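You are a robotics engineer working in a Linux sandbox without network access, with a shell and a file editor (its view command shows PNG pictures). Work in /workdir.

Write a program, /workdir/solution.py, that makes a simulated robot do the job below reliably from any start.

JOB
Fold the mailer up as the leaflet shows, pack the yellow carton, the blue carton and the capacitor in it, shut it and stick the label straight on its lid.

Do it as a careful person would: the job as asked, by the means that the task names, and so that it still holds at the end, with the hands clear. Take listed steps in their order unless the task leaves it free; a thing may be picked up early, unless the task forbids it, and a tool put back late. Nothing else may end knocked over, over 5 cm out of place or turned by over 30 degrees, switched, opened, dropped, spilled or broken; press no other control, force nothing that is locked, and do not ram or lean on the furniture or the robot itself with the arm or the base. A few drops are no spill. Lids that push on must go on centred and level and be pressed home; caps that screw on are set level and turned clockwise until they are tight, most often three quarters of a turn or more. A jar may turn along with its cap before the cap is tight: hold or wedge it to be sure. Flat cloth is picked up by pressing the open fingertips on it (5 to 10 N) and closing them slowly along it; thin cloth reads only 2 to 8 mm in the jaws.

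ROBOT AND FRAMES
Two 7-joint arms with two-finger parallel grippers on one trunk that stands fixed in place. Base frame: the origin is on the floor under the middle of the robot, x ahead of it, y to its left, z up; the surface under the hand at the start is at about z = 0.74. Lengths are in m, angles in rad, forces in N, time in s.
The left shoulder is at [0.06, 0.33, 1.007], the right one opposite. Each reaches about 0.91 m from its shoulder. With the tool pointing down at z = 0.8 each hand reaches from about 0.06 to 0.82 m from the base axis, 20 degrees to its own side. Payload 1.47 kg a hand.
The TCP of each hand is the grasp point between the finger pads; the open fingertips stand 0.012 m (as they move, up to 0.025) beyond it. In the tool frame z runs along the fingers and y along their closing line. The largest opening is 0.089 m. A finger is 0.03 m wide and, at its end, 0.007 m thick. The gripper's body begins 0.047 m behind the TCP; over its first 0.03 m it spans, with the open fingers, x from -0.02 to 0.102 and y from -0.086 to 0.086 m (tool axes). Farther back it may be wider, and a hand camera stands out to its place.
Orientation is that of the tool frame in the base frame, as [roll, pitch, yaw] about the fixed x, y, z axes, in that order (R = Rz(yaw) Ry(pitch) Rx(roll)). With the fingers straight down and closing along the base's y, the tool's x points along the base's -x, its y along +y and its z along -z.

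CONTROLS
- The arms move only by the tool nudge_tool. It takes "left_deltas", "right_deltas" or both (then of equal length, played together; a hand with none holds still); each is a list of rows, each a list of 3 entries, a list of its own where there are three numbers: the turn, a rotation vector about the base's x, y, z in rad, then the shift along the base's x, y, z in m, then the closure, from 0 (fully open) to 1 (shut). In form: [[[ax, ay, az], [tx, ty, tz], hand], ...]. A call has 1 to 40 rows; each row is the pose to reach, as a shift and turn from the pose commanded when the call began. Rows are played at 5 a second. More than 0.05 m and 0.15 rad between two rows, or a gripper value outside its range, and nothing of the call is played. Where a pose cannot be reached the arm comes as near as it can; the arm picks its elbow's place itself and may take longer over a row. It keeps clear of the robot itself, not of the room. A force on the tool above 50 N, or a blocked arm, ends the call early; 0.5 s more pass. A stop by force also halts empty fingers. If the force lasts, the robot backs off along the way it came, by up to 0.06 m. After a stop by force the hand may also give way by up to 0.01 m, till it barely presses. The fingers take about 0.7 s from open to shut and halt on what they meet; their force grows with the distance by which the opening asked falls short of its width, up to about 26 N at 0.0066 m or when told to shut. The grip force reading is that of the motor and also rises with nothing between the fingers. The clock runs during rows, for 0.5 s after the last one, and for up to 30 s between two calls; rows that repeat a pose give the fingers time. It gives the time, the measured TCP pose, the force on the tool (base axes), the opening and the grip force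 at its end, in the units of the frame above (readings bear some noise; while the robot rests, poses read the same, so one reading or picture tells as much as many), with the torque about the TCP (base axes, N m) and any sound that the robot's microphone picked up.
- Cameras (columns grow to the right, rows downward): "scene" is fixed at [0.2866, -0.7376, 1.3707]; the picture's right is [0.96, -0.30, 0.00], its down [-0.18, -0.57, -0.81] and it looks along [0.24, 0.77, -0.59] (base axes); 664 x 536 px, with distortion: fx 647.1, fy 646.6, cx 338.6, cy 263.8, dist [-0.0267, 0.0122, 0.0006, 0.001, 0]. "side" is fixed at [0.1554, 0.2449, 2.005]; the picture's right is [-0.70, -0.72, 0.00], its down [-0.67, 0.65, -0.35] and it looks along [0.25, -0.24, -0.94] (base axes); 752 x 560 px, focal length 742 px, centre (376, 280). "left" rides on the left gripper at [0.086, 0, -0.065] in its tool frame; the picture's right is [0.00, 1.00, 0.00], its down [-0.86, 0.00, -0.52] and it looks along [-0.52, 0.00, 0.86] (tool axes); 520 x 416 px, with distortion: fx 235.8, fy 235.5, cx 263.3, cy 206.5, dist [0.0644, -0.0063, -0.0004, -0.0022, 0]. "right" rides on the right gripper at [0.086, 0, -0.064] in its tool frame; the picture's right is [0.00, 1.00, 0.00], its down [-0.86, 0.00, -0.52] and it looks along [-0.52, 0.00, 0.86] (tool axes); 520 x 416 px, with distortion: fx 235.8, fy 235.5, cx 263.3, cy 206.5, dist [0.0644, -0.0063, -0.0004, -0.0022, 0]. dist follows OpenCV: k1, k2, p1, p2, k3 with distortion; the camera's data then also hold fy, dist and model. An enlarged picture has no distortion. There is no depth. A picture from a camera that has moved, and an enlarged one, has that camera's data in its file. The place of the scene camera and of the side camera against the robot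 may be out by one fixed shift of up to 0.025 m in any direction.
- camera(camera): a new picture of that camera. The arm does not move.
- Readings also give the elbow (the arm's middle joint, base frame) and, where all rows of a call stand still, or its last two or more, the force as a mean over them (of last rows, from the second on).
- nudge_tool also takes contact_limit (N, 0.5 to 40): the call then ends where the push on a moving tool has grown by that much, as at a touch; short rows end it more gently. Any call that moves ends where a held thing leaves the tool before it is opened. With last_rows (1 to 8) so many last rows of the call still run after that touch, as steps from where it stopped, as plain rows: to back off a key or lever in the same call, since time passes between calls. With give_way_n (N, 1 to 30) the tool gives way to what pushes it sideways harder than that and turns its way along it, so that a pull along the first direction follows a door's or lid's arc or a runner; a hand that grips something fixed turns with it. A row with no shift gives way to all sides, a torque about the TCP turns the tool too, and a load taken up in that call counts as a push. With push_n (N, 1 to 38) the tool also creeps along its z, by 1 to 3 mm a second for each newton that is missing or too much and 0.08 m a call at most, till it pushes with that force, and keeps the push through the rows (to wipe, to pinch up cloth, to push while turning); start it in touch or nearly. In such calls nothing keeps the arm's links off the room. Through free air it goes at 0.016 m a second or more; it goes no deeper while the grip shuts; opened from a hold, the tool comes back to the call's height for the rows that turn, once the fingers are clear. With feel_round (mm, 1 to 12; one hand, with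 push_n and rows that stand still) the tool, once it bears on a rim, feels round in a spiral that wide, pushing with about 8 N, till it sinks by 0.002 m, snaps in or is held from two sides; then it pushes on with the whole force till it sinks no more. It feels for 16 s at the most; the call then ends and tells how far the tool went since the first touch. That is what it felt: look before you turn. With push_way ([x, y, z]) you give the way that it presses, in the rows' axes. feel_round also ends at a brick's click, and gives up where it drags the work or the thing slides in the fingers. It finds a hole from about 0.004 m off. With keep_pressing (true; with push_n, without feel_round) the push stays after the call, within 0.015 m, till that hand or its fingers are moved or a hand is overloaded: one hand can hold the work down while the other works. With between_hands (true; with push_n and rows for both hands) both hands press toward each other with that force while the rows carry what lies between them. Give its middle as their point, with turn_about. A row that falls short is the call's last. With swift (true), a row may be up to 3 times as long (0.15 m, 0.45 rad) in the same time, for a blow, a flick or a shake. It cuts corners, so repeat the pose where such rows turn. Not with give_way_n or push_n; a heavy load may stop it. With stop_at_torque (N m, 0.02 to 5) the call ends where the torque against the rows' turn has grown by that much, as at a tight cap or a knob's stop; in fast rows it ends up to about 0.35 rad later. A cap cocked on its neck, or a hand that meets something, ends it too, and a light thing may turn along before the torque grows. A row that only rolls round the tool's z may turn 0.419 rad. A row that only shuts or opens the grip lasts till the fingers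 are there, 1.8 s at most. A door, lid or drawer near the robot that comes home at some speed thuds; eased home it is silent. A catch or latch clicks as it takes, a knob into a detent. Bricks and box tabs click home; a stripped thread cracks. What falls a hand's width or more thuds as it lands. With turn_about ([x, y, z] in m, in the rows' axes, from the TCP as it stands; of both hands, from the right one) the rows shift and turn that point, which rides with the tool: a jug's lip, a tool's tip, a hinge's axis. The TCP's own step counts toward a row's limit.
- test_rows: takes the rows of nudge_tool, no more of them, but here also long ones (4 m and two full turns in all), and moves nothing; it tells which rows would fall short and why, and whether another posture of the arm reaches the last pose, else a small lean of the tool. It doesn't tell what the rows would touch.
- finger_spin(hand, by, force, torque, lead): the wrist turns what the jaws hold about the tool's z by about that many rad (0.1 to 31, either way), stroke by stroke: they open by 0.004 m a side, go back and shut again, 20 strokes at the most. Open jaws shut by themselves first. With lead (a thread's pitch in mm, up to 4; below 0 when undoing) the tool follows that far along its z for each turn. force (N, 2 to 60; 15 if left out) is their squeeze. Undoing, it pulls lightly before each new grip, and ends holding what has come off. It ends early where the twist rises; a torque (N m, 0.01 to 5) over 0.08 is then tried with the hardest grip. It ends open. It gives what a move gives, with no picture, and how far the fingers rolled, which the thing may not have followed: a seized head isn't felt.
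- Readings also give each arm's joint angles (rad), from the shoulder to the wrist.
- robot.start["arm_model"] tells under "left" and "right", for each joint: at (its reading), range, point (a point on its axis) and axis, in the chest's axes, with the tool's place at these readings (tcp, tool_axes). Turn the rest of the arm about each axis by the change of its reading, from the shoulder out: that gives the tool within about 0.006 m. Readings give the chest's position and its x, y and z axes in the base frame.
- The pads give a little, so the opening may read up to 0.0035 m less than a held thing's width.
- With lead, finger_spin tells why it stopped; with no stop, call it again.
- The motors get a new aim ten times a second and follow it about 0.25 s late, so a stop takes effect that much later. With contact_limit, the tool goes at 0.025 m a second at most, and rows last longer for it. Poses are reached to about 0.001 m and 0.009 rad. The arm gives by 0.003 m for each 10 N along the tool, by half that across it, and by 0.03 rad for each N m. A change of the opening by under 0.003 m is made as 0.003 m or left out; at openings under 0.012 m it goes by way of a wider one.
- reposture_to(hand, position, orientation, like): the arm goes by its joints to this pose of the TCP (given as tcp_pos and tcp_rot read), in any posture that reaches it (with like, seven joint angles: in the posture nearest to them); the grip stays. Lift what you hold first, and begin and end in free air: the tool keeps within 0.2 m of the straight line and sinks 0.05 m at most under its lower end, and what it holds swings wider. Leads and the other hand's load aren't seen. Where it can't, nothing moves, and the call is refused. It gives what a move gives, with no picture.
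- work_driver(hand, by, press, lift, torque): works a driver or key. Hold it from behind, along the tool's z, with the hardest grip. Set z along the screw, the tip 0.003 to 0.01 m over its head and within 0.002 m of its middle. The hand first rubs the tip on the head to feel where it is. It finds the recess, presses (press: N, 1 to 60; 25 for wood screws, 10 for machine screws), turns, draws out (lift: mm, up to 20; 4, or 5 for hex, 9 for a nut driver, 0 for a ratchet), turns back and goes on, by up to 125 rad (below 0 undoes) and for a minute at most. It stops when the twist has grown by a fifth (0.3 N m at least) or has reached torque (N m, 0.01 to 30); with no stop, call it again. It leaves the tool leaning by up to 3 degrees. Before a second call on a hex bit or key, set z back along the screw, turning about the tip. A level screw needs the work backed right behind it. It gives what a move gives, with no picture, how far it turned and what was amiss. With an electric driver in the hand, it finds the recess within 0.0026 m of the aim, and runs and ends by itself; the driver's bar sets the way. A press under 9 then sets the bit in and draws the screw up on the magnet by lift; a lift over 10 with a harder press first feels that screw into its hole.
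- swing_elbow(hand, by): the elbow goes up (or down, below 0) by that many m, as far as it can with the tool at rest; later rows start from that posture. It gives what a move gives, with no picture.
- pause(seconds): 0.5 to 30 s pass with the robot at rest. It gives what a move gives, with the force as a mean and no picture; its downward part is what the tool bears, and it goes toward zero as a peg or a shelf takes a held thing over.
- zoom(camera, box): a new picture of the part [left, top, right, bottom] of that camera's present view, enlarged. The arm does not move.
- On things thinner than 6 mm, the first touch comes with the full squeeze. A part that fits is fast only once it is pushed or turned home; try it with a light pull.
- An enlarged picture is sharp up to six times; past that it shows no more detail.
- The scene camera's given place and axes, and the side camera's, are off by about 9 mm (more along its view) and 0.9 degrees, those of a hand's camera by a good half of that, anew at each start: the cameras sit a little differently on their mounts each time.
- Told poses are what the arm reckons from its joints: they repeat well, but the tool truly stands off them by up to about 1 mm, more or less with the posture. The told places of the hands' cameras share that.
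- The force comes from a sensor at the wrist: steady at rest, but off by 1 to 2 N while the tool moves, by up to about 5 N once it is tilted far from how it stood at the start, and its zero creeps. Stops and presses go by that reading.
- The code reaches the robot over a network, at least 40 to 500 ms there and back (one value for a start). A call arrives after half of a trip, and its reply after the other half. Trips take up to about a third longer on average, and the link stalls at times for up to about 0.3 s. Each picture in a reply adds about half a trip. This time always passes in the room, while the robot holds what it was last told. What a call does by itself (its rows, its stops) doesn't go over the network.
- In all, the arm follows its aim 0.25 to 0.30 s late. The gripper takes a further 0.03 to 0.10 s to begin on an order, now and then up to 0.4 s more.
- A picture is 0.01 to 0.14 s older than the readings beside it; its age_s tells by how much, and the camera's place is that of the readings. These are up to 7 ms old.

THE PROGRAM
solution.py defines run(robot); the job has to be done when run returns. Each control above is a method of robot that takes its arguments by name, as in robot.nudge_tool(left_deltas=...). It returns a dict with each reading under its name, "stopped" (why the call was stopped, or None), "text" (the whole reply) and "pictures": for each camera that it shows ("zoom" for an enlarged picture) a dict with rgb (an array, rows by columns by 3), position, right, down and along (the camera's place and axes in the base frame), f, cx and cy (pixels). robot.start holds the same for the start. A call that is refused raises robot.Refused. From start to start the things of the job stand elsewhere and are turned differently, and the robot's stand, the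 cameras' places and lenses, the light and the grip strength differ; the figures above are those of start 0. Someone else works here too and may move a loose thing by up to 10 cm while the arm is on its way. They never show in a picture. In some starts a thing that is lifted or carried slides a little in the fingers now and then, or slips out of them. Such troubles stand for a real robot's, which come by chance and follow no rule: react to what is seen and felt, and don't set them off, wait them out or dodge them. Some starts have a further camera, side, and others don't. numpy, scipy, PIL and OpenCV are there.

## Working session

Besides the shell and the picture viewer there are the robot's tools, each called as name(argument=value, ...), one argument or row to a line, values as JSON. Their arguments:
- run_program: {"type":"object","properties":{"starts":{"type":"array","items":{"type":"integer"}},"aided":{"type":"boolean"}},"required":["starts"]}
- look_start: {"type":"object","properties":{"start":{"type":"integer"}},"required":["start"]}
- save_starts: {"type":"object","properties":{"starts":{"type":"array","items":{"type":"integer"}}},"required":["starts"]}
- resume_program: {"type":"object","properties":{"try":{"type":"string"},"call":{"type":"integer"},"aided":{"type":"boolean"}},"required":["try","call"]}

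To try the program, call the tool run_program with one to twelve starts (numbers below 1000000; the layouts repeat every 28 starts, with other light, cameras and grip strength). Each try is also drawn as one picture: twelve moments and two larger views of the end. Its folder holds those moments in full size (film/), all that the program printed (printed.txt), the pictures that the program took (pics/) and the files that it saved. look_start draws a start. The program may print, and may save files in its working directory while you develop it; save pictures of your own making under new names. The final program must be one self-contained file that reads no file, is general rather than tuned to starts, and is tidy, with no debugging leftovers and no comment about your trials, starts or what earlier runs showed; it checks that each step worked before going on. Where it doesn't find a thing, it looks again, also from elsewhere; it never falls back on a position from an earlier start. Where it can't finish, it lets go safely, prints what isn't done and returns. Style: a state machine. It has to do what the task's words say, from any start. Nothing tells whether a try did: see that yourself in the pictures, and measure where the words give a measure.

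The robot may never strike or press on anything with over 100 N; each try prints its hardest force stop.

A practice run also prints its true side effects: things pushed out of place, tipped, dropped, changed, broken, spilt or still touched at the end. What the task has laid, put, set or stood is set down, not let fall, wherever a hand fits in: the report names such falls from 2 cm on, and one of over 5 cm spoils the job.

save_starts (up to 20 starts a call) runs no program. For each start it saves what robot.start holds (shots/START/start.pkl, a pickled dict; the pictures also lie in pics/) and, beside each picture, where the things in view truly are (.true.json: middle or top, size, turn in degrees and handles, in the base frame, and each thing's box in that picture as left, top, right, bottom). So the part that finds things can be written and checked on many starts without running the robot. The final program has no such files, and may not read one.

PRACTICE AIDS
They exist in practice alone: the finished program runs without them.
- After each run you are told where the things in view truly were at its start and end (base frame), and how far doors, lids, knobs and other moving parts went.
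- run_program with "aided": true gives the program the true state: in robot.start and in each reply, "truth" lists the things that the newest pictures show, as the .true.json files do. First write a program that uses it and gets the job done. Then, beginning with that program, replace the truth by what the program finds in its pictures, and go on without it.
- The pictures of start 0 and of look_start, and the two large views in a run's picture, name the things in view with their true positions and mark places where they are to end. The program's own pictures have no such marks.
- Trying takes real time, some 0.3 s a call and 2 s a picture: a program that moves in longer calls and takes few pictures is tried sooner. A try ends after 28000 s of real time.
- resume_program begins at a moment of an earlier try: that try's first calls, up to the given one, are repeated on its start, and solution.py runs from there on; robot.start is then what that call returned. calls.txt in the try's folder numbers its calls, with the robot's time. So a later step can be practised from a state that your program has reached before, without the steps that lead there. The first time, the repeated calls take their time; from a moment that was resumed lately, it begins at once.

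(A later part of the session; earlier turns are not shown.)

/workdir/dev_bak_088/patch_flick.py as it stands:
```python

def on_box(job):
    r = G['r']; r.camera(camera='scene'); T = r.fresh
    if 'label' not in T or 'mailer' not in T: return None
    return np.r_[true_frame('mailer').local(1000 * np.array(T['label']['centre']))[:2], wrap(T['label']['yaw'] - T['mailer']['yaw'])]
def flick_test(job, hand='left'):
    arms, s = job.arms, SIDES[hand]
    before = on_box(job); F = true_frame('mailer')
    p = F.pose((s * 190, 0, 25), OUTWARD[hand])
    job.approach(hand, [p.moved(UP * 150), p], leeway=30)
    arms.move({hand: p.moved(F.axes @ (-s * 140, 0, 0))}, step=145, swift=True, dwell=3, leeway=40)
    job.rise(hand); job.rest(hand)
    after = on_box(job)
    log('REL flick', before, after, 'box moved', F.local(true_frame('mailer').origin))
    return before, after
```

```bash
cd /workdir; for s in 214 215 216 218 219 220 221 222 223; do echo == $s; grep -a -E "REL|LAB|laid" runs/115_start$s/log.txt | cut -c1-220 | tail -8; done; cat dev/patch_flick.py
```

```text
== 214
  . 472 t1138 stick_label l [20.2,21,61.1] [0.3,-1,8.1] g0.0 J[64,30,-49,114,30,49,106] r [20.4,-54.1,86] [-0.3,-0.4,-0.6] g0.0 J[38,28,22,123,-126,55,57] | LAB [20.8,-2.6,60] yaw1 tilt 3 
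  . 473 t1140 stick_label l [20.2,21,61.1] [0.2,-1.1,8.2] g0.0 J[64,30,-49,114,30,49,106] r [20.3,-20,69.5] [-0.3,-0.6,-0.4] g0.0 J[37,34,21,117,-129,53,57] | LAB [20.8,-2.6,60] yaw1 tilt 3 
  . 480 t1153 stick_label r [20.4,-120.6,210.9] [-0.2,-0.4,-0.6] g0.0 J[38,3,27,134,-107,46,44] | LAB [20.8,-2.6,60] yaw1 tilt 3 
  laid 483 sup 1.00 [0.7,-3.9,0.6,29.7] true [0.8,-2.6,0.5]
  . 485 t1165 smooth_label l [10.5,23.1,169.2] [0.4,-0.3,-0.1] g0.0 J[76,23,-65,108,23,63,110] | LAB [20.8,-2.6,60] yaw1 tilt 3 
  . 487 t1179 smooth_label l [30.8,-30.4,69.2] [0.3,-0.1,-0.4] g0.0 J[80,27,-59,121,31,48,110] | LAB [21.1,-1.6,60] yaw1 tilt 3 
  laid 495 sup 1.00 [3,-4,0.6,29.6] true [2.1,-2.6,0.6]
REL flick [21.2,-2.5,2,0.6,0.9] [0.1,-3.2,2,1.6,55.4]
== 215
  . 402 t918 stick_label l [19.6,20.7,62.1] [-0.4,-1.6,7.1] g0.0 J[77,30,-50,114,30,50,105] r [19.8,-54,87.5] [2.2,0.2,0.8] g0.0 J[167,-86,-99,142,-154,117,23] | M [-0.1,-2.8,0.5] LAB [19.9,-3.7,60] yaw1 tilt 3 
  . 403 t920 stick_label l [19.6,20.7,62.1] [-0.8,-2.2,7.8] g0.0 J[77,30,-50,114,30,50,105] r [20.6,-20,70.2] [2,0.4,0.7] g0.0 J[165,-86,-102,138,-156,110,23] | M [-0.1,-2.8,0.5] LAB [19.9,-3.7,60] yaw1 tilt 3 
  . 410 t932 stick_label r [20,-120,211.8] [2.1,0.5,1] g0.0 J[172,-85,-77,149,-138,133,18] | M [-0.1,-2.8,0.5] LAB [19.9,-3.7,60] yaw1 tilt 3 
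  laid 413 sup 1.00 [-0.2,-1.9,-0.2,31.8] true [-0.1,-3.7,0.5]
  . 415 t945 smooth_label l [9.8,24.7,169.5] [0.3,-0.5,0.1] g0.0 J[75,17,-50,108,15,62,114] | M [-0.1,-2.8,0.5] LAB [19.9,-3.7,60] yaw1 tilt 3 
  . 417 t959 smooth_label l [29.2,-29,68.8] [0.2,-0.8,0.1] g0.0 J[79,20,-46,122,21,45,116] | M [2.2,-0.1,0.5] LAB [23.2,-1,60] yaw1 tilt 3 
  laid 425 sup 1.00 [-1.9,-1.9,-0.4,31.8] true [-0.6,-3.3,0.2]
REL flick [21,-1.1,2,0.2,-1.6] [20,-1,1,-0.8,55.2]
== 216
  . 451 t1051 stick_label l [20.6,20.8,61.1] [-0,-1.3,7.4] g0.0 J[78,29,-51,116,30,49,98] r [20.6,-53.7,85.7] [1.1,-0.4,0.1] g0.0 J[31,30,42,130,-104,78,57] | LAB [20.7,-2,60] yaw-1 tilt 3 
  . 452 t1053 stick_label l [20.6,20.9,61.1] [0.1,-1.3,7.3] g0.0 J[78,29,-51,116,30,49,98] r [20.3,-19.9,68.1] [1.2,-0.5,0.2] g0.0 J[30,34,38,127,-109,77,57] | LAB [20.7,-2,60] yaw-1 tilt 3 
  . 459 t1065 stick_label r [20.3,-119.7,212.7] [1.1,-0.6,0] g0.0 J[30,4,51,134,-82,72,44] | LAB [20.7,-2,60] yaw-1 tilt 3 
  laid 462 sup 1.00 [0.2,-1.3,-1.7,32.5] true [0.7,-2,-1.5]
  . 464 t1075 smooth_label l [10.7,26.5,169.5] [-0.2,0.7,-0.4] g0.0 J[151,-23,-113,109,-23,64,133] | LAB [20.7,-2,60] yaw-1 tilt 3 
  . 466 t1089 smooth_label l [28.7,-28.6,68.7] [0.1,0.8,-0.4] g0.0 J[155,-25,-117,124,-31,48,143] | LAB [21.6,0,60] yaw-1 tilt 3 
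  laid 474 sup 1.00 [0.3,-1.6,-1.8,32.2] true [-0.2,-2,-1.7]
REL flick [21.1,-1.2,2,-1.7,-1.2] [21.1,-1.2,2,-1.7,62]
== 218
  . 408 t928 stick_label l [19.9,21.6,61.3] [-0.4,-0.2,7.3] g0.0 J[73,40,-51,102,37,56,104] r [19.8,-54.7,85.5] [-1.8,-0.2,-0.2] g0.0 J[70,19,-13,136,-117,50,68] | LAB [20.4,-1.4,60] yaw1 tilt 3 
  . 409 t930 stick_label l [19.9,21.6,61.3] [-0.3,-0.2,7.4] g0.0 J[73,40,-51,102,37,56,104] r [19.9,-20.3,69] [-1.3,-0.2,-0.3] g0.0 J[68,25,-16,130,-121,47,70] | LAB [20.4,-1.4,60] yaw1 tilt 3 
  . 416 t943 stick_label r [18.9,-119.4,211.6] [-1.3,-0,-0.4] g0.0 J[74,-8,-9,146,-99,53,44] | LAB [20.4,-1.4,60] yaw1 tilt 3 
  laid 419 sup 1.00 [-1,-2.7,0.4,31.3] true [0.4,-1.4,0.7]
  . 421 t954 smooth_label l [8.6,24.9,168.5] [-0.2,-0.1,-0.1] g0.0 J[160,-34,-118,96,-32,70,147] | LAB [20.4,-1.4,60] yaw1 tilt 3 
  . 423 t968 smooth_label l [28.5,-29,68.5] [-0.1,-0.4,0.1] g0.0 J[164,-37,-122,109,-39,56,158] | M [3.5,0.8,-0.3] LAB [22.6,0.3,60] yaw-0 tilt 3 
  laid 431 sup 1.00 [-0.9,-2.6,0.3,31.5] true [-0.4,-1.6,-0.1]
REL flick [19,-1.4,2,-0.1,0.6] [2,-0.2,2,-0.1,54.4]
== 219
  . 423 t977 stick_label l [19.5,20.2,60.3] [0.6,-1.5,7.6] g0.0 J[173,-46,-128,94,-41,61,149] r [19.4,-54.5,86.4] [0.2,1.1,3.1] g0.0 J[155,-85,-100,145,-157,112,21] | LAB [19.7,-2.7,60] yaw0 tilt 3 
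  . 424 t979 stick_label l [19.5,20.3,60.3] [0.6,-1.3,7.4] g0.0 J[173,-46,-128,94,-41,61,149] r [19.8,-20.8,69] [0.3,1,3.2] g0.0 J[154,-86,-103,140,-160,106,20] | LAB [19.7,-2.7,60] yaw0 tilt 3 
  . 431 t992 stick_label r [20.2,-119.6,211.9] [0.1,1,3.2] g0.0 J[160,-87,-77,153,-141,129,15] | LAB [19.7,-2.7,60] yaw0 tilt 3 
  laid 436 sup 1.00 [-3.8,-2.8,0.8,31.8] true [-0.3,-2.7,0.3]
  . 438 t1008 smooth_label l [6.6,23.6,169.3] [0.4,-0.7,-0.1] g0.0 J[21,25,14,90,-6,66,129] | LAB [19.7,-2.7,60] yaw0 tilt 3 
  . 440 t1022 smooth_label l [27.1,-30.7,69] [0.5,-0.5,0] g0.0 J[25,26,13,106,-8,49,135] | M [1.8,0.9,0.3] LAB [20.7,-0.7,60] yaw0 tilt 3 
  laid 448 sup 1.00 [-4.1,-3.4,0.7,31.3] true [-1.4,-3.3,0.2]
REL flick [18.9,-2.6,2,0.2,-0.3] [19,-1.6,1,0.2,56.6]
== 220
  . 420 t941 stick_label l [18.8,20.7,60.4] [-0.9,-1.3,7.7] g0.0 J[71,37,-51,106,35,54,103] r [20.8,-54.2,85.7] [-0.1,1,0.1] g0.0 J[122,67,-56,133,58,-21,-60] | LAB [20.6,-2.2,60] yaw0 tilt 3 
  . 421 t943 stick_label l [18.8,20.8,60.4] [-0.9,-1.2,7.7] g0.0 J[71,37,-51,106,35,54,103] r [20.8,-19.9,68.8] [-0.3,1,0.2] g0.0 J[114,69,-53,127,53,-24,-58] | LAB [20.6,-2.2,60] yaw0 tilt 3 
  . 428 t956 stick_label r [20.8,-119.7,212] [0.2,1.1,0] g0.0 J[129,35,-54,130,98,-37,-121] | LAB [20.6,-2.2,60] yaw0 tilt 3 
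  laid 453 sup 1.00 [-0.3,-1.9,0.1,32] true [0.4,-2.1,0.4]
  . 455 t992 smooth_label l [9.3,25.7,169.1] [-0.4,-0.2,0.4] g0.0 J[154,-31,-117,100,-30,68,145] | LAB [20.4,-2.1,60] yaw0 tilt 3 
  . 457 t1005 smooth_label l [28.7,-28.3,68.9] [-0.4,0.1,0.4] g0.0 J[158,-34,-121,114,-37,53,155] | M [3.8,1.4,0.4] LAB [23.8,0.4,60] yaw-1 tilt 3 
  laid 465 sup 1.00 [-0.2,-2.1,-0,31.8] true [0.7,-1.8,-0.6]
REL flick [20.1,-1,2,-0.6,0.6] [20.1,-1,1,-0.6,53.6]
== 221
  . 409 t1025 stick_label l [19.9,20.9,61.2] [-1,-0.6,7.4] g0.0 J[175,-47,-127,93,-42,61,149] r [20.3,-54,85.9] [0.4,-0.2,-0.7] g0.0 J[45,46,24,130,67,-80,-104] | LAB [19.8,-2.6,60] yaw1 tilt 3 
  . 410 t1027 stick_label l [19.9,20.9,61.2] [-1,-0.6,7.5] g0.0 J[175,-47,-127,93,-42,61,149] r [20.5,-19.9,69.2] [0.1,-0.1,-0.5] g0.0 J[44,49,20,126,63,-78,-104] | LAB [19.8,-1.6,60] yaw1 tilt 3 
  . 417 t1041 stick_label r [20.3,-119.6,211.4] [0.4,0,-0.9] g0.0 J[48,22,33,136,87,-77,-118] | LAB [19.8,-2.6,60] yaw1 tilt 3 
  laid 420 sup 1.00 [-1.3,-2.3,0.3,31.7] true [-0.2,-2.6,0.7]
  . 422 t1055 smooth_label l [9.4,25,168.4] [-0.2,-0,-0.2] g0.0 J[172,-40,-120,87,-36,74,145] | LAB [19.8,-2.6,60] yaw1 tilt 3 
  . 424 t1070 smooth_label l [28.4,-29.4,68.6] [-0.1,0.1,-0.5] g0.0 J[170,-45,-118,102,-46,62,157] | M [3.7,1.9,0.7] LAB [22.7,0.5,60] yaw1 tilt 3 
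  laid 432 sup 1.00 [-1.3,-2.3,0,31.9] true [-1.2,-2.1,0.4]
REL flick [19,-1.5,2,0.4,-0.2] [19,-1.5,1,-0.6,61.9]
== 222
  laid 545 sup 0.00 [0,0,0,34] true [64.3,1.9,-70]
  laid 547 sup 0.00 [0,0,0,34] true [15.9,1,-69]
  laid 563 sup 0.00 [0,0,0,34] true [64.1,1.2,-72.9]
  laid 565 sup 0.00 [0,0,0,34] true [16,1.2,-68.9]
  laid 581 sup 0.00 [0,0,0,34] true [64.4,1.1,-73]
  laid 583 sup 0.00 [0,0,0,34] true [16,0.2,-69]
  laid 599 sup 0.00 [0,0,0,34] true [64.3,1.2,-72.9]
  laid 601 sup 0.00 [0,0,0,34] true [16.2,1.2,-68.9]
== 223
  . 484 t1327 stick_label l [20.4,21.9,60.9] [-0.7,-1.1,7.9] g0.0 J[72,37,-53,107,37,54,97] r [20.6,-53.6,86.3] [0.4,0.1,-0.1] g0.0 J[59,25,2,126,-108,56,60] | LAB [18.7,-2.7,60] yaw-0 tilt 2 
  . 485 t1329 stick_label l [20.4,21.9,60.9] [-0.7,-1,7.4] g0.0 J[72,37,-53,107,37,54,97] r [20.1,-20.3,68.9] [0.5,0.1,-0.2] g0.0 J[57,30,1,121,-112,54,61] | LAB [18.7,-2.7,60] yaw-0 tilt 2 
  . 492 t1344 stick_label r [19.8,-120.4,211.3] [0.6,0.4,-0.2] g0.0 J[62,2,8,135,-92,58,43] | LAB [18.7,-2.7,60] yaw-0 tilt 3 
  laid 495 sup 1.00 [-1.6,-3.2,-0.2,30.4] true [-1.3,-2.7,-0.3]
  . 497 t1357 smooth_label l [7.9,24.3,168.8] [-0.7,0.2,0.7] g0.0 J[152,-30,-116,101,-29,68,139] | LAB [18.7,-2.7,60] yaw-0 tilt 3 
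  . 499 t1372 smooth_label l [27.8,-30,69.2] [-1.1,0.1,0.3] g0.0 J[155,-33,-119,116,-37,53,150] | M [1,1.6,-0.3] LAB [20.8,-0.9,60] yaw-0 tilt 3 
  laid 507 sup 1.00 [-1.5,-2.8,-0.2,30.8] true [-0.6,-2,-0.3]
REL flick [19.8,-3.5,2,-0.3,-0.4] [19.8,-3.5,2,-0.3,54.4]

def on_box(job, u):
    r = G['r']; F = job.mailer.frame
    job.view_from({'left': job.eyes.aimed('left', F.world((u, 0, 60)), (0, 0), 330, OUTWARD['left'] + F.yaw)})
    r.camera(camera='left'); T = r.fresh
    if 'label' not in T or 'mailer lid' not in T: return list(T)
    return np.r_[1000 * (np.array(T['label']['centre']) - T['mailer lid']['centre']) @ F.axes, wrap(T['label']['yaw'] - F.yaw), F.local(1000 * np.array(T['mailer lid']['centre']))[0]]
def flick_test(job):
    arms, F = job.arms, job.mailer.frame
    before = on_box(job, 0)
    p = F.pose((-190, 0, 25), OUTWARD['left'])
    job.approach('left', [p.moved(UP * 150), p], leeway=30)
    arms.move({'left': p.moved(F.axes @ (140, 0, 0))}, step=145, swift=True, dwell=3, leeway=40)
    arms.move({'left': arms.aim['left'].moved(F.axes @ (-20, 0, 10))}, leeway=40)
    job.rise('left')
    log('REL flick', before, on_box(job, 50)); job.rest('left')
_insp = Job.inspect
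def inspect(self):
    _insp(self)
    try: flick_test(self)
    except Exception: log('REL failed', traceback.format_exc())
Job.inspect = inspect
```

```bash
cd /workdir && grep -a -n -i -E "tuck|wings|align" runs/115_start217/log.txt | cut -c1-260 | head -60; grep -n "def bend_tuck\|def fold_tuck\|has not stayed bent" dev/job.py
```

```text
14:== align call 17 t25 real35 J [14,-30,-8,139,11,65,-129] [-21,-55,31,165,19,50,56] place [348,60,-81] edge 184.00
31:!! align: stopped in row 15 (left hand): the held thing left the tool; the commanded pose is now the measured one
38:== align call 41 t71 real81 J [-51,-82,30,148,32,110,-13] [-17,-49,34,140,25,85,70] place [348,60,-81] edge 184.00
324:== tuck call 351 t796 real1778 J [17,-27,-1,140,14,49,108] [162,-36,-120,124,-76,40,-94]
337:  . 366 t822 fold_tuck l [-30.2,56.3,184.7] [0.1,0.3,0.1] g49.9 J[-103,-32,111,98,32,76,100] r [62,-53.3,59] [1.1,0.7,10.3] g0.0 J[152,-33,-116,133,-72,21,-96] | M [0.7,-1.6,-0.5] 
338:  . 367 t824 fold_tuck l [-31,56,184.9] [-1.1,0.8,1.3] g3.2 J[-103,-32,111,99,32,76,100] r [62,-53.4,59] [1.3,0.5,10.3] g0.0 J[152,-33,-116,133,-72,21,-96] | M [0.7,-1.6,-0.5] 
339:  . 368 t828 fold_tuck l [-29.9,46.2,162.7] [-0.6,-1.9,0.3] g3.2 J[-62,-70,116,148,53,-26,131] r [61.9,-53.3,58.8] [1.2,0.9,10.2] g0.0 J[152,-33,-116,133,-72,21,-96] | tuck=88 lid=-6 M [2,0.3,-1.5] 
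340:  . 370 t835 fold_tuck l [-30.8,34.8,176.3] [0.2,-0,-0.1] g3.2 J[-51,-45,91,146,41,6,111] r [61.6,-54.6,58.7] [1.1,-1,10.2] g0.0 J[152,-33,-116,133,-72,21,-96] | tuck=50 lid=-1 
341:  . 371 t836 fold_tuck l [-30.5,35,176.5] [0.4,0.3,0.1] g40.0 J[-51,-45,91,146,41,5,111] r [61.6,-54.2,58.8] [0.8,-0.4,10.2] g0.0 J[152,-33,-116,133,-72,21,-96] | 
342:  . 372 t837 fold_tuck l [-30.1,-2.7,239.3] [0.2,0.5,0.2] g40.0 J[-35,-53,73,147,37,20,113] r [61.5,-54.2,58.7] [1.3,-0.6,10.5] g0.0 J[152,-33,-116,133,-72,21,-96] | 
344:  look 374 l sup 0.90 err [-0.4,0.5,0.1] tuck=19/49 moved [0.6,0.9,-0.4]
345:!! tuck: the tuck flap has not stayed bent
351:== tuck call 379 t849 real1911 J [-33,-36,30,135,18,78,87] [109,-37,-68,115,-34,82,-122]
353:  look 382 lr sup 0.85 err [-1.2,1.6,-0.3] tuck=33/49 moved [-0.8,1.1,-0.4]
360:  look 390 l sup 0.93 err [-0.4,0.4,0] tuck=35/49 moved [0.8,-1.2,0.3]
361:  . 392 t876 fold_tuck l [-29.9,39.5,181.1] [0,0.3,0.2] g49.9 J[-53,-32,83,138,24,22,114] r [61.1,-51.6,59.4] [0.7,0.3,10.5] g0.0 J[164,-23,-129,135,-56,11,-106] | 
362:  . 393 t878 fold_tuck l [-30.1,40.3,181.1] [-0.5,0.4,0.8] g3.2 J[-53,-32,82,138,24,22,114] r [61.1,-51.5,59.3] [0.6,0.2,10.4] g0.0 J[164,-23,-129,135,-56,11,-106] | tuck=36 
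363:  . 394 t880 fold_tuck l [-30.1,46.1,162.9] [-1.1,-1.9,0] g3.2 J[-60,-73,113,150,45,-24,140] r [61.1,-51.5,59.2] [0.5,0.5,10.5] g0.0 J[164,-23,-129,135,-56,11,-106] | tuck=88 lid=-7 
364:  . 396 t886 fold_tuck l [-30.3,35,176.3] [0.9,0.1,-0.4] g2.9 J[-51,-42,89,147,31,3,118] r [61.3,-52,59.2] [0.9,-0.3,10.7] g0.0 J[164,-23,-129,135,-56,11,-106] | tuck=51 lid=-1 
365:  . 397 t888 fold_tuck l [-29.9,35.4,176.8] [0.5,0.1,-0.1] g40.0 J[-51,-42,89,147,31,3,118] r [61.3,-52.1,59.2] [0.9,-0.5,10.5] g0.0 J[164,-23,-129,135,-56,11,-106] | 
366:  . 398 t890 fold_tuck l [-29.5,-2.8,239.8] [-0.1,0.2,-0.3] g40.0 J[-34,-50,72,148,31,18,117] r [61.3,-52,59.2] [0.7,-0.5,10.6] g0.0 J[164,-23,-129,135,-56,11,-106] | 
368:  look 400 l sup 0.89 err [-0.4,1.8,0.2] tuck=20/51 moved [-0,1.4,0.2]
369:!! tuck: the tuck flap has not stayed bent
375:== tuck call 405 t901 real2031 J [-28,-35,27,135,15,77,89] [105,-31,-67,116,-28,79,-127]
377:  look 408 lr sup 0.83 err [-1.3,2.1,-0.3] tuck=34/51 moved [-0.9,0.3,-0.6]
384:  look 416 l sup 0.92 err [-0.9,1,0] tuck=35/51 moved [0.4,-1.1,0.4]
387:  . 420 t931 fold_tuck l [-30,40.5,180.5] [0,0.8,-0.3] g50.6 J[-58,-55,84,134,61,36,89] r [62.1,-51.5,59.6] [1,-0.3,10.6] g0.0 J[164,-23,-129,135,-56,12,-107] | 
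388:  . 421 t933 fold_tuck l [-30.1,41.4,180.5] [-0.8,0.4,1] g3.2 J[-58,-55,84,134,60,36,89] r [62.1,-51.6,59.6] [1,-0.2,10.7] g0.0 J[164,-23,-129,135,-56,12,-107] | tuck=38 
389:  . 422 t936 fold_tuck l [-28.8,46.1,162.6] [-1,-1.5,1] g2.9 J[-74,-55,127,144,65,-41,110] r [62.1,-51.4,59.5] [0.7,0.2,10.4] g0.0 J[164,-23,-129,135,-56,12,-106] | tuck=89 lid=-7 
390:  . 424 t942 fold_tuck l [-30,35.5,176.2] [-1.3,-0.4,2.2] g2.9 J[-52,-55,92,142,68,12,90] r [61.8,-51.7,59.2] [0,0,11.6] g0.0 J[164,-23,-129,135,-56,11,-106] | tuck=52 lid=-1 
391:  . 425 t944 fold_tuck l [-29.8,35.5,176.2] [0,0.2,-0.3] g40.0 J[-53,-54,92,142,68,12,90] r [61.8,-51.7,59.2] [-0,0.4,11.6] g0.0 J[164,-23,-129,135,-56,11,-106] | 
392:  . 426 t945 fold_tuck l [-30.1,-2.2,238.8] [-0,0.5,0.2] g40.0 J[-39,-63,76,146,58,27,98] r [61.8,-52.1,59.1] [0.2,0.1,11.7] g0.0 J[164,-23,-129,135,-56,11,-106] | 
394:  look 428 l sup 0.89 err [-0.5,1.5,1] tuck=21/52 moved [0.6,1.5,-0.1]
395:!! tuck: the tuck flap has not stayed bent
401:== tuck call 433 t957 real2161 J [-45,-42,38,135,25,81,80] [104,-30,-66,116,-28,79,-127]
403:  look 436 lr sup 0.87 err [-1.4,1.6,0.4] tuck=34/52 moved [-0.8,0.1,-0.6]
410:  look 444 l sup 0.89 err [-1,0.7,0.9] tuck=35/52 moved [0.5,0,0.5]
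411:  . 446 t984 fold_tuck l [-29.8,40.2,180.2] [-0.2,0.4,-0.2] g49.9 J[-57,-44,85,136,47,27,98] r [60.6,-53.5,59.1] [1,0.1,10.5] g0.0 J[165,-23,-129,135,-57,11,-105] | 
412:  . 447 t986 fold_tuck l [-30.1,39.8,180.3] [-0.1,0.4,-0.2] g3.2 J[-56,-44,85,136,47,27,98] r [60.6,-53.5,59.1] [1,0.1,10.5] g0.0 J[165,-23,-129,135,-57,11,-105] | tuck=37 M [0.9,-1.7,0.1] 
413:  . 448 t988 fold_tuck l [-30,45.8,162.2] [-0.9,-2.2,-0.1] g3.2 J[-72,-59,125,144,63,-38,114] r [60.7,-53.4,58.8] [0.3,0.2,11.4] g0.0 J[165,-23,-130,135,-57,11,-105] | tuck=89 lid=-7 
414:  . 450 t995 fold_tuck l [-29.9,35.3,176] [0.1,0.1,0.5] g3.2 J[-53,-52,93,143,63,10,93] r [60.6,-53.5,58.5] [0.2,-0.3,11] g0.0 J[165,-23,-130,135,-57,11,-105] | tuck=51 lid=-1 
415:  . 451 t996 fold_tuck l [-29.7,35.6,176.6] [-0.1,0,-0.5] g40.0 J[-53,-52,93,143,63,10,93] r [60.6,-53.5,58.4] [0.4,-0.4,11.3] g0.0 J[165,-23,-130,135,-57,11,-105] | 
416:  . 452 t998 fold_tuck l [-30,-2.4,238.7] [-0.5,0.4,0.1] g40.0 J[-39,-61,76,145,55,25,100] r [60.7,-53.4,58.4] [1,-1.1,10.9] g0.0 J[165,-23,-129,135,-57,11,-105] | 
418:  look 454 l sup 0.89 err [-0.3,0.8,0.9] tuck=21/51 moved [-0.1,1.3,-0]
419:!! tuck: the tuck flap has not stayed bent
425:== tuck call 459 t1009 real2284 J [-44,-41,37,135,24,81,81] [104,-30,-66,116,-28,79,-127]
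427:  look 462 lr sup 0.81 err [-1,2,-0.4] tuck=33/51 moved [-0.7,1.2,-0.3]
434:  look 470 l sup 0.91 err [-0.4,1.3,0.2] tuck=35/51 moved [0.6,-0.7,0.6]
435:  . 472 t1037 fold_tuck l [-30,40.3,179.8] [0.1,0.5,0.1] g49.9 J[-57,-41,85,136,44,26,100] r [60.6,-53.1,58.9] [0.6,-0.5,10.8] g0.0 J[164,-24,-128,134,-56,12,-107] | 
436:  . 473 t1038 fold_tuck l [-30,40.6,180.5] [-0.7,0,-0.5] g3.2 J[-57,-42,85,136,43,27,100] r [60.6,-53,58.9] [1,-0.5,10.7] g0.0 J[164,-24,-128,134,-56,12,-107] | tuck=37 
437:  . 474 t1040 fold_tuck l [-29.6,46.2,162.3] [-1.7,-2,0.1] g2.9 J[-70,-61,122,145,61,-36,117] r [61,-52.8,59] [0.9,0.3,10.1] g0.0 J[164,-24,-128,134,-56,12,-107] | tuck=88 lid=-7 
438:  . 476 t1047 fold_tuck l [-30.1,36,176] [-0.1,-0.3,0.4] g3.2 J[-53,-49,93,143,58,8,97] r [61.1,-53.4,58.7] [1.4,-0.8,11] g0.0 J[164,-24,-128,134,-56,12,-107] | tuck=52 lid=-2 
439:  . 477 t1048 fold_tuck l [-30.2,35.3,176.5] [-0.2,-0.1,-0.4] g40.0 J[-53,-49,93,143,58,8,97] r [61.1,-53.4,58.7] [0.9,-0.8,10.7] g0.0 J[164,-24,-128,134,-56,12,-107] | 
440:  . 478 t1050 fold_tuck l [-29.9,-2.5,238.7] [-0.3,0.2,-0.3] g40.0 J[-39,-59,76,146,51,24,102] r [61.1,-53.2,58.8] [1,-0.7,10.6] g0.0 J[164,-24,-128,134,-56,12,-107] | 
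442:  look 480 l sup 0.89 err [-0.5,1.1,0.4] tuck=22/52 moved [0,0.8,0.2]
443:!! tuck: the tuck flap has not stayed bent
449:== tuck call 485 t1061 real2398 J [-42,-40,36,135,23,80,82] [104,-30,-66,116,-28,79,-126]
451:  look 488 lr sup 0.74 err [-1.2,2.2,-0] tuck=19/52 moved [-0.7,1.2,-0.5]
458:  look 496 l sup 0.90 err [-0.8,1.6,0.7] tuck=21/52 moved [0.4,-0.6,0.7]
459:  . 498 t1088 fold_tuck l [-29.7,46.1,183.1] [0.1,0.2,-0.1] g49.9 J[-67,-27,89,125,25,40,109] r [60.8,-53.3,59.3] [1.6,-0.6,10.8] g0.0 J[164,-24,-129,134,-57,12,-106] | M [0.8,-1.6,-0.7] 
717:    def fold_tuck(self):
736:        check(self.look({'tuck': 46})['tuck'] > 28, 'the tuck flap has not stayed bent')
```

View /workdir/runs/115_start217/film.png

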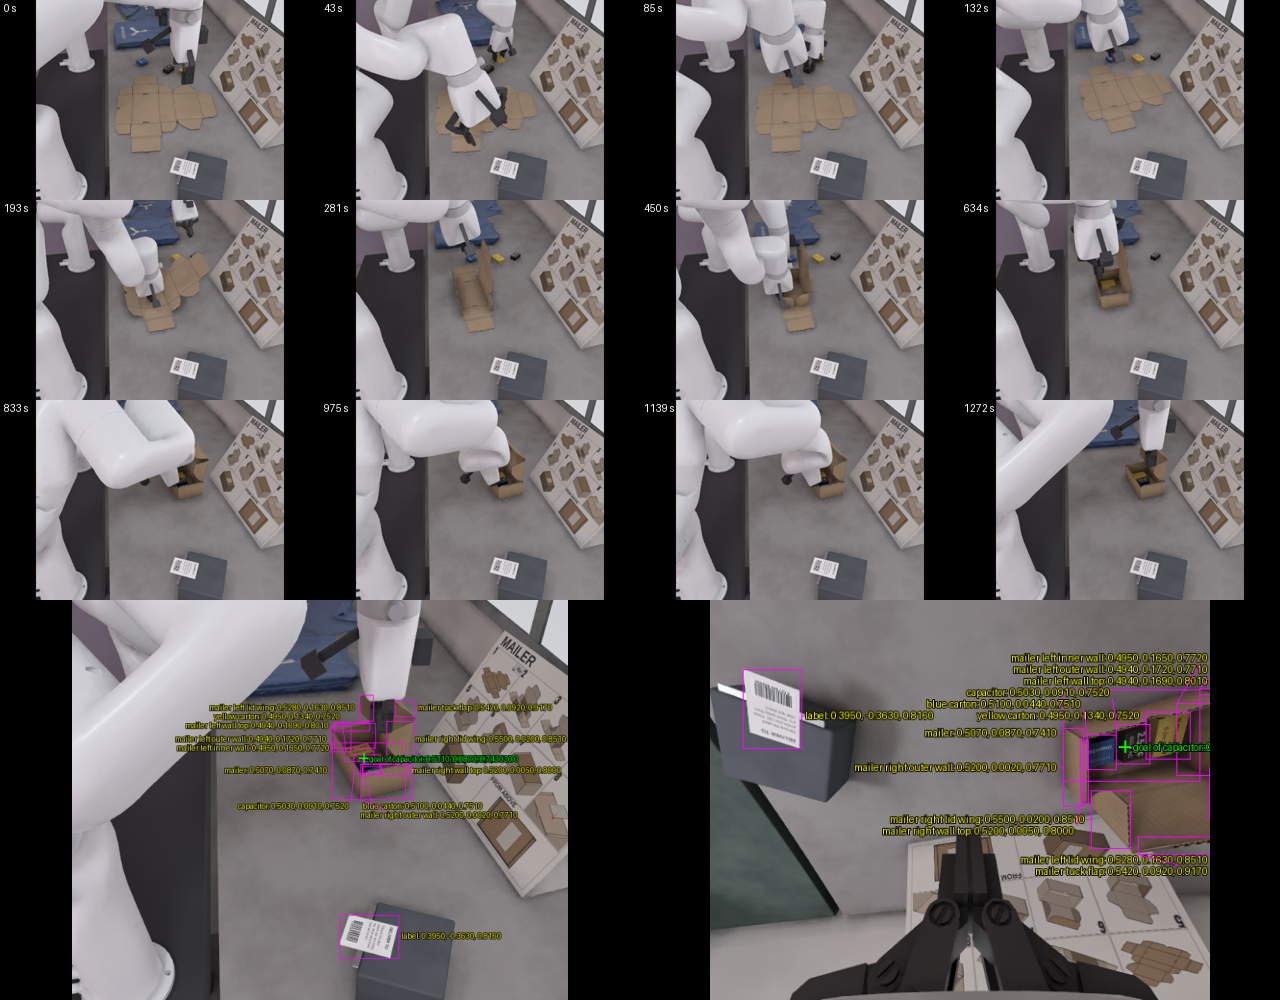

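```bash
cd /workdir && sed -n 712,790p dev/job.py; grep -n "    def look(" -A48 dev/job.py; for f in final_113.py final_114.py; do echo "#### $f"; grep -n "def stick_label" -A26 $f; done
```

```text
        self.swing_flap(side, lambda a: wing_pose(self.mailer, side, a), 0, 163, ((s * 50, 0, 70), (s * 50, 0, 0)))
        angle = self.look({wing: 92})[wing]
        check(angle > 65 and abs(wrap(self.mailer.frame.yaw - before.yaw)) < 6, 'the wing has not stayed in')
        self.assume({wing: 92})

    def fold_tuck(self):
        arms = self.arms
        if self.mailer.angles['tuck'] > 35:
            return
        self.hold_rim()
        box, self.working = self.mailer, ['tuck']
        lid, tuck = box.angles['lid'], box.angles['tuck']
        pose = tuck_pose(box, lid, tuck, 50)
        bend = [tuck_pose(box, -a / 9, a, 0) for a in np.linspace(tuck + 10, 90, 9)]
        way_in = [pose.moved(self.along(-140, 0, 75)), pose.moved(-60 * pose.axes[:, 2]), pose]
        self.approach('left', way_in, bend, elbow=-1)
        arms.move({'left': pose.but(gap=0)})
        check(1.2 < arms.gap('left') < 6, 'the fingers are not on the tuck flap')
        arms.move({'left': bend})
        arms.wait(4)
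        arms.move({'left': [tuck_pose(box, 0, a, 0) for a in (75, 62, 50)]})
        pose = tuck_pose(box, 0, 50, 40)
        arms.move({'left': pose})
        arms.move({'left': [pose.moved(-50 * pose.axes[:, 2]), pose.moved(-50 * pose.axes[:, 2] + UP * 30)]})
        check(self.look({'tuck': 46})['tuck'] > 28, 'the tuck flap has not stayed bent')

    def reopen(self, way_down):
        """Take the pinched lid back up the way it came, and on until it will stay upright."""
        arms = self.arms
        passed = np.argmin([np.linalg.norm(pose.at - arms.aim['left'].at) for pose in way_down])
        arms.move({'left': way_down[passed::-1] + [vee_pose(self.mailer, lid, 128, 36) for lid in (0, -10, -10, -10)]})
        arms.move({'left': vee_pose(self.mailer, 5, 80, 40, FULL_GAP)})
        self.assume({'lid': 5, 'tuck': 70})

    def lower_lid(self):
        """Pinch the tuck flap toward the lid, so that it passes inside the front wall as the lid comes down."""
        arms = self.arms
        self.hold_rim()
        box = self.mailer
        lid, tuck = np.clip(box.angles['lid'], 0, 55), box.angles['tuck']
        entry = vee_pose(box, lid, tuck - 14, 40, FULL_GAP)
        bend = [vee_pose(box, lid + 6 * k ** 0.5, tuck + (110 - tuck) * k, 40, FULL_GAP)
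                for k in np.linspace(0.1, 1, 6)]
        down = [vee_pose(box, a, np.interp(a, [20, 50, 70], [128, 124, 112]), np.interp(a, [10, 30, 70], [36, 31, 25]))
                for a in np.linspace(lid + 15, 70, 8)]
        way_in = [entry.moved(self.along(-140, 0, 55)), entry.moved(UP * 55), entry]
        self.approach('left', way_in, bend + down, elbow=-1)
        arms.move({'left': bend})
        arms.move({'left': [vee_pose(box, lid + 8, 120, 38, 70), vee_pose(box, lid + 10, 128, 36)]}, dwell=2)
        self.assume({'lid': 20, 'tuck': 70})
        if arms.move({'left': down}, contact_limit=16):
            self.reopen(down)
            raise Setback('the lid has jammed', redo='right wing')
        arms.move({'left': [shutting_pose(box, 72, 72, 45), shutting_pose(box, 74, 74)]}, step=12, dwell=2)
        arms.ease('right')
        arms.move({'right': arms.aim['right'].moved(self.along(20, -30, 20))})
        self.release()

    def shut_lid(self):
        arms, lid, self.working = self.arms, self.mailer.angles['lid'], ['lid', 'tuck']
        if lid < 66:
            self.lower_lid()
        else:
            above = shutting_pose(self.mailer, lid - 10, 80)
            self.approach('left', [above.moved(UP * 100), above])
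        press = [shutting_pose(self.mailer, a, 80) for a in (80, 86, 93, 98)]
        for limit in (20, 26, 32):
            arms.move({'left': press}, step=12, dwell=4, contact_limit=limit)
            down = arms.measured('left').at[2] < TABLE_Z + WALL + 2
            if down:
                break
        arms.move({'left': arms.aim['left'].moved(UP * 120)})
        self.assume({'lid': 88 if down else 78, 'tuck': 88})
        check(down and self.look({'lid': 90})['lid'] > 85, 'the lid does not stay shut')

    # ------------------------------------------------------------ the label
    def peeling(self, pitch):
        """The way in to the label, the pose under it, the pinch and the way up, with the fingers at this pitch."""
        feeder, depth = self.label.frame, max(11.5 * sin(pitch) / cos(pitch), 10)
224:    def look(self, expected=(), slack=4.0, facing=False):
225-        """Measure the mailer with the free hands' cameras. `expected` guesses at folds that have changed."""
226-        expected = dict(expected)
227-        guess = self.mailer.folded(expected)
228-        hands = [hand for hand in HANDS if not self.hold or hand != self.hold[0]]
229-        for slack, give in ((slack, 3.0), (30.0, 15.0), (6.0, 8.0), (30.0, 15.0), (6.0, 8.0)):
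230-            flat = guess.angles['back'] < 60
231-            target = guess.frame.world(MIDDLE if flat else (0, 15, 50))
232-            self.view_from({hand: self.station(hand, target, 400 if flat else 345, facing) for hand in hands})
233-            views = [self.eyes.shoot(hand, guess.solids(), 15 + 5 * slack) for hand in hands]
234-            creases = {**dict.fromkeys(guess.springy(), give), **dict.fromkeys(expected, 30.0)}
235-            seen, fit = fit_mailer(views, guess, slack, creases)
236-            if slack > 20:
237-                guess = Mailer(seen.frame, guess.angles)
238-            elif fit.support > 0.5 or all(fit_mailer([view], seen, 2.0)[1].support > 0.6 for view in views):
239-                self.mailer = seen
240-                return seen.angles
241-        raise Setback('the mailer does not look as it should')
242-
243-    def assume(self, angles):
244-        self.mailer = self.mailer.folded(angles)
245-
246-    def overview(self, stations):
247-        views = []
248-        for x, y, z, lean in stations:
249-            self.view_from({hand: FLOOR.pose((x, -s * y, z), s * 180, (lean, 0)) for hand, s in SIDES.items()})
250-            views += [self.eyes.shoot(hand) for hand in HANDS]
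251-        return views
252-
253-    def sees_label(self):
254-        """Measure the label on its feeder from close by. Tells whether it is there."""
255-        for distance in (210, 340, 210):
256-            at = self.label.frame.origin
257-            spin = heading('right', at) - 60
258-            self.view_from({'right': self.eyes.aimed('right', at, (-8, -8), distance, spin, FULL_GAP)})
259-            views = [self.eyes.shoot('right', self.label.solids(), 0.45 * distance)]
260-            label, fit = fit_item(views, 'label', find_label(views, IN_REACH)[1], 8)
261-            if fit.support > 0.6:
262-                moved, self.label = np.linalg.norm(label.frame.origin - at), label
263-                if distance == 210 and moved < 45:
264-                    return True
265-        return False
266-
267-    def search_label(self, views):
268-        """Look straight at the best matches that the views hold, until one proves to be the label."""
269-        allowed = IN_REACH
270-        for _ in range(4):
271-            match = self.label = find_label(views, allowed)[1]
272-            if self.sees_label():
#### final_113.py
2066:    def stick_label(self):
2067-        """Let go of the label and press it on. It clings to fingers, so each hand holds it as the other leaves.
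2068-
2069-        The glue takes only once, so nothing presses on the label while the lower finger slides out from under it.
2070-        """
2071-        if not self.hold:
2072-            return
2073-        arms, aim = self.arms, self.aim_label()
2074-        far_end = self.label_place().pose((0, 22, 1), OUTWARD['left'])
2075-        arms.move({'right': laying_pose(aim, 0, 13)}, carrying=True, step=2)
2076-        self.pin('left', far_end, 6)
2077-        arms.move({'right': laying_pose(aim, -1, 13, 10)}, dwell=3)
2078-        arms.move({'right': laying_pose(aim, -6, 13, 10)}, step=2, dwell=2)
2079-        arms.ease('left')
2080-        arms.move({'left': far_end.moved(UP * 8)}, step=3)
2081-        arms.move({'right': laying_pose(aim, -30, 13, 10)}, step=3)
2082-        arms.move({'right': [laying_pose(aim, -34, 24, 10), laying_pose(aim, -34, 24)]}, step=12, dwell=3)
2083-        check(not self.holds_label(), 'the label has stayed between the fingers')
2084-        self.hold = None
2085-        arms.move({'left': far_end.moved(UP * 1.5)}, step=2)
2086-        arms.bear('left', 8)
2087-        arms.move({'right': [laying_pose(aim, 0, z) for z in (24, 12, 7)]}, step=12)
2088-        arms.bear('right', 6)
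2089-        self.back_out('left')
2090-        arms.ease('right')
2091-        arms.move({'right': [laying_pose(aim, 0, 24), laying_pose(aim, -100, 150)]}, step=20, leeway=40)
2092-        arms.reposture('right', self.resting('right', aim.yaw + OUTWARD['right']))
#### final_114.py
2081:    def stick_label(self):
2082-        """Let go of the label and press it on. It clings to fingers, so each hand holds it as the other leaves.
2083-
2084-        The glue takes only once, so nothing presses on the label while the lower finger slides out from under it.
2085-        Its end may catch on the fingertip again, so the finger waits just behind it until the label is held anew.
2086-        """
2087-        if not self.hold:
2088-            return
2089-        arms, aim, place = self.arms, self.aim_label(), self.label_place()
2090-        far_end, behind = place.pose((0, 22, 1), OUTWARD['left']), aim.local(place.origin)[1] - 15
2091-        arms.move({'right': laying_pose(aim, 0, 13)}, carrying=True, step=2)
2092-        self.pin('left', far_end, 6)
2093-        arms.move({'right': laying_pose(aim, -1, 13, 10)}, dwell=3)
2094-        arms.move({'right': laying_pose(aim, -6, 13, 10)}, step=2, dwell=2)
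2095-        arms.ease('left')
2096-        arms.move({'left': far_end.moved(UP * 8)}, step=3)
2097-        arms.move({'right': [laying_pose(aim, behind, z, 10) for z in (13, 20)]}, step=3)
2098-        arms.move({'left': far_end.moved(UP * 1.5)}, step=2)
2099-        arms.bear('left', 8)
2100-        arms.move({'right': [laying_pose(aim, behind - 20, 24, gap) for gap in (10, 0)]}, step=8, dwell=3)
2101-        check(not self.holds_label(), 'the label has stayed between the fingers')
2102-        self.hold = None
2103-        arms.move({'right': [laying_pose(aim, 0, z) for z in (24, 12, 7)]}, step=12)
2104-        arms.bear('right', 6)
2105-        self.back_out('left')
2106-        arms.ease('right')
2107-        arms.move({'right': [laying_pose(aim, 0, 24), laying_pose(aim, -100, 150)]}, step=20, leeway=40)
```

```bash
cd /workdir && for r in 115 114 113 112; do for d in runs/${r}_start*; do [ -f $d/log.txt ] && echo -n "$(basename $d): " && grep -a -o -E "look [0-9]+ l+r? sup [0-9.]+ .*tuck=[-0-9]+/[-0-9]+" $d/log.txt | grep -o -E "tuck=[-0-9]+/[-0-9]+" | head -5 | tr '\n' ' ' && echo; done; done; grep -a -n "fold_tuck" runs/115_start215/log.txt | cut -c1-250; ls runs/115_start217/pics | sed -n 1,5p; cat dev/frompics.py | head -40
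```

```text
115_start214: tuck=61/48 
115_start215: tuck=70/50 
115_start216: tuck=64/49 
115_start217: tuck=19/49 tuck=33/49 tuck=35/49 tuck=20/51 tuck=34/51 
115_start218: tuck=66/49 
115_start219: tuck=68/49 
115_start220: tuck=71/48 
115_start221: tuck=61/49 
115_start222: tuck=50/49 
115_start223: tuck=67/49 
112_start180: tuck=57/48 
112_start181: tuck=-4/1 tuck=50/49 
112_start182: tuck=56/49 
112_start183: tuck=63/49 
112_start184: tuck=51/49 
112_start185: tuck=50/49 
112_start186: tuck=60/38 tuck=60/38 
112_start187: tuck=70/49 
112_start188: tuck=66/48 
112_start189: tuck=53/49 
112_start190: tuck=49/50 
112_start191: tuck=63/50 
322:  . 352 t807 fold_tuck l [-30,55.5,185.1] [0.2,-0.6,-0.1] g50.0 J[-97,-38,104,99,38,77,91] r [61.6,-53.1,58.7] [0.7,-0,10.7] g0.0 J[162,-22,-125,136,-66,13,-89] | 
323:  . 353 t808 fold_tuck l [-29.7,56,184.7] [0.4,-0.7,0.4] g3.2 J[-97,-38,103,99,38,77,92] r [61.6,-53.1,58.7] [0.8,-0.1,10.6] g0.0 J[162,-22,-125,136,-66,13,-89] | 
324:  . 354 t812 fold_tuck l [-28.7,45.3,164.2] [0.9,-4.5,0] g2.7 J[-79,-49,131,148,55,-50,113] r [61.5,-53.1,58.4] [0.7,0.6,10.5] g0.0 J[162,-22,-126,136,-66,13,-89] | tuck=88 lid=-6 
325:  . 356 t819 fold_tuck l [-30,34.6,177.7] [0.7,-1.3,3.3] g3.2 J[-51,-49,93,143,74,8,79] r [61.6,-53.2,57.8] [2.3,-0,11.3] g0.0 J[162,-22,-126,136,-67,13,-89] | tuck=50 lid=-0 M [-1.6,0.8,1.1] 
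326:  . 357 t820 fold_tuck l [-30.2,35.1,176] [-0.2,-1.4,-0.1] g40.0 J[-51,-49,93,143,74,9,79] r [61.5,-53.2,57.8] [2.6,-0.3,11.5] g0.0 J[162,-22,-126,136,-67,13,-89] | M [-1.6,0.8,1.1] 
327:  . 358 t822 fold_tuck l [-30,-3.1,240] [-0.3,-1.3,-0.3] g40.0 J[-36,-61,74,147,61,25,90] r [61.5,-53.2,57.8] [2.5,-0.2,11.3] g0.0 J[162,-22,-126,136,-67,13,-89] | M [-1.6,0.8,1.1] 
000_left.json
000_left.png
000_right.json
000_right.png
000_scene.json
exec(open('/workdir/dev/offline.py').read().split("if __name__")[0])
import json,glob
from PIL import Image
def load(f):
    c=json.load(open(f[:-4]+'.json')); c['rgb']=np.array(Image.open(f).convert('RGB')); return c
def pose_of(c,gap=0.0):
    M=np.array([[0,1,0],[-0.857,0,-0.516],[-0.516,0,0.857]]).T
    A=np.array([c[k] for k in('right','down','along')]).T@M.T
    A=Rotation.from_matrix(A).as_matrix()
    tcp=1000*np.array(c['position'])-A@[86,0,-64.5]
    return Pose(tcp+A[:,2]*tip_reach(gap),*spin_and_lean(A,0),gap)
def survey_views(d,first=0):
    fs=sorted(glob.glob(d+'/pics/*_zoom.png'))[first:first+4]; C=[load(f) for f in fs]; V=[]
    for a,b in((C[0],C[1]),(C[2],C[3])):
        P=dict(zip(HANDS,(pose_of(a),pose_of(b))))
        V+=[View(c,h,P,np.zeros(6)) for c,h in zip((a,b),HANDS)]
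    return V
```

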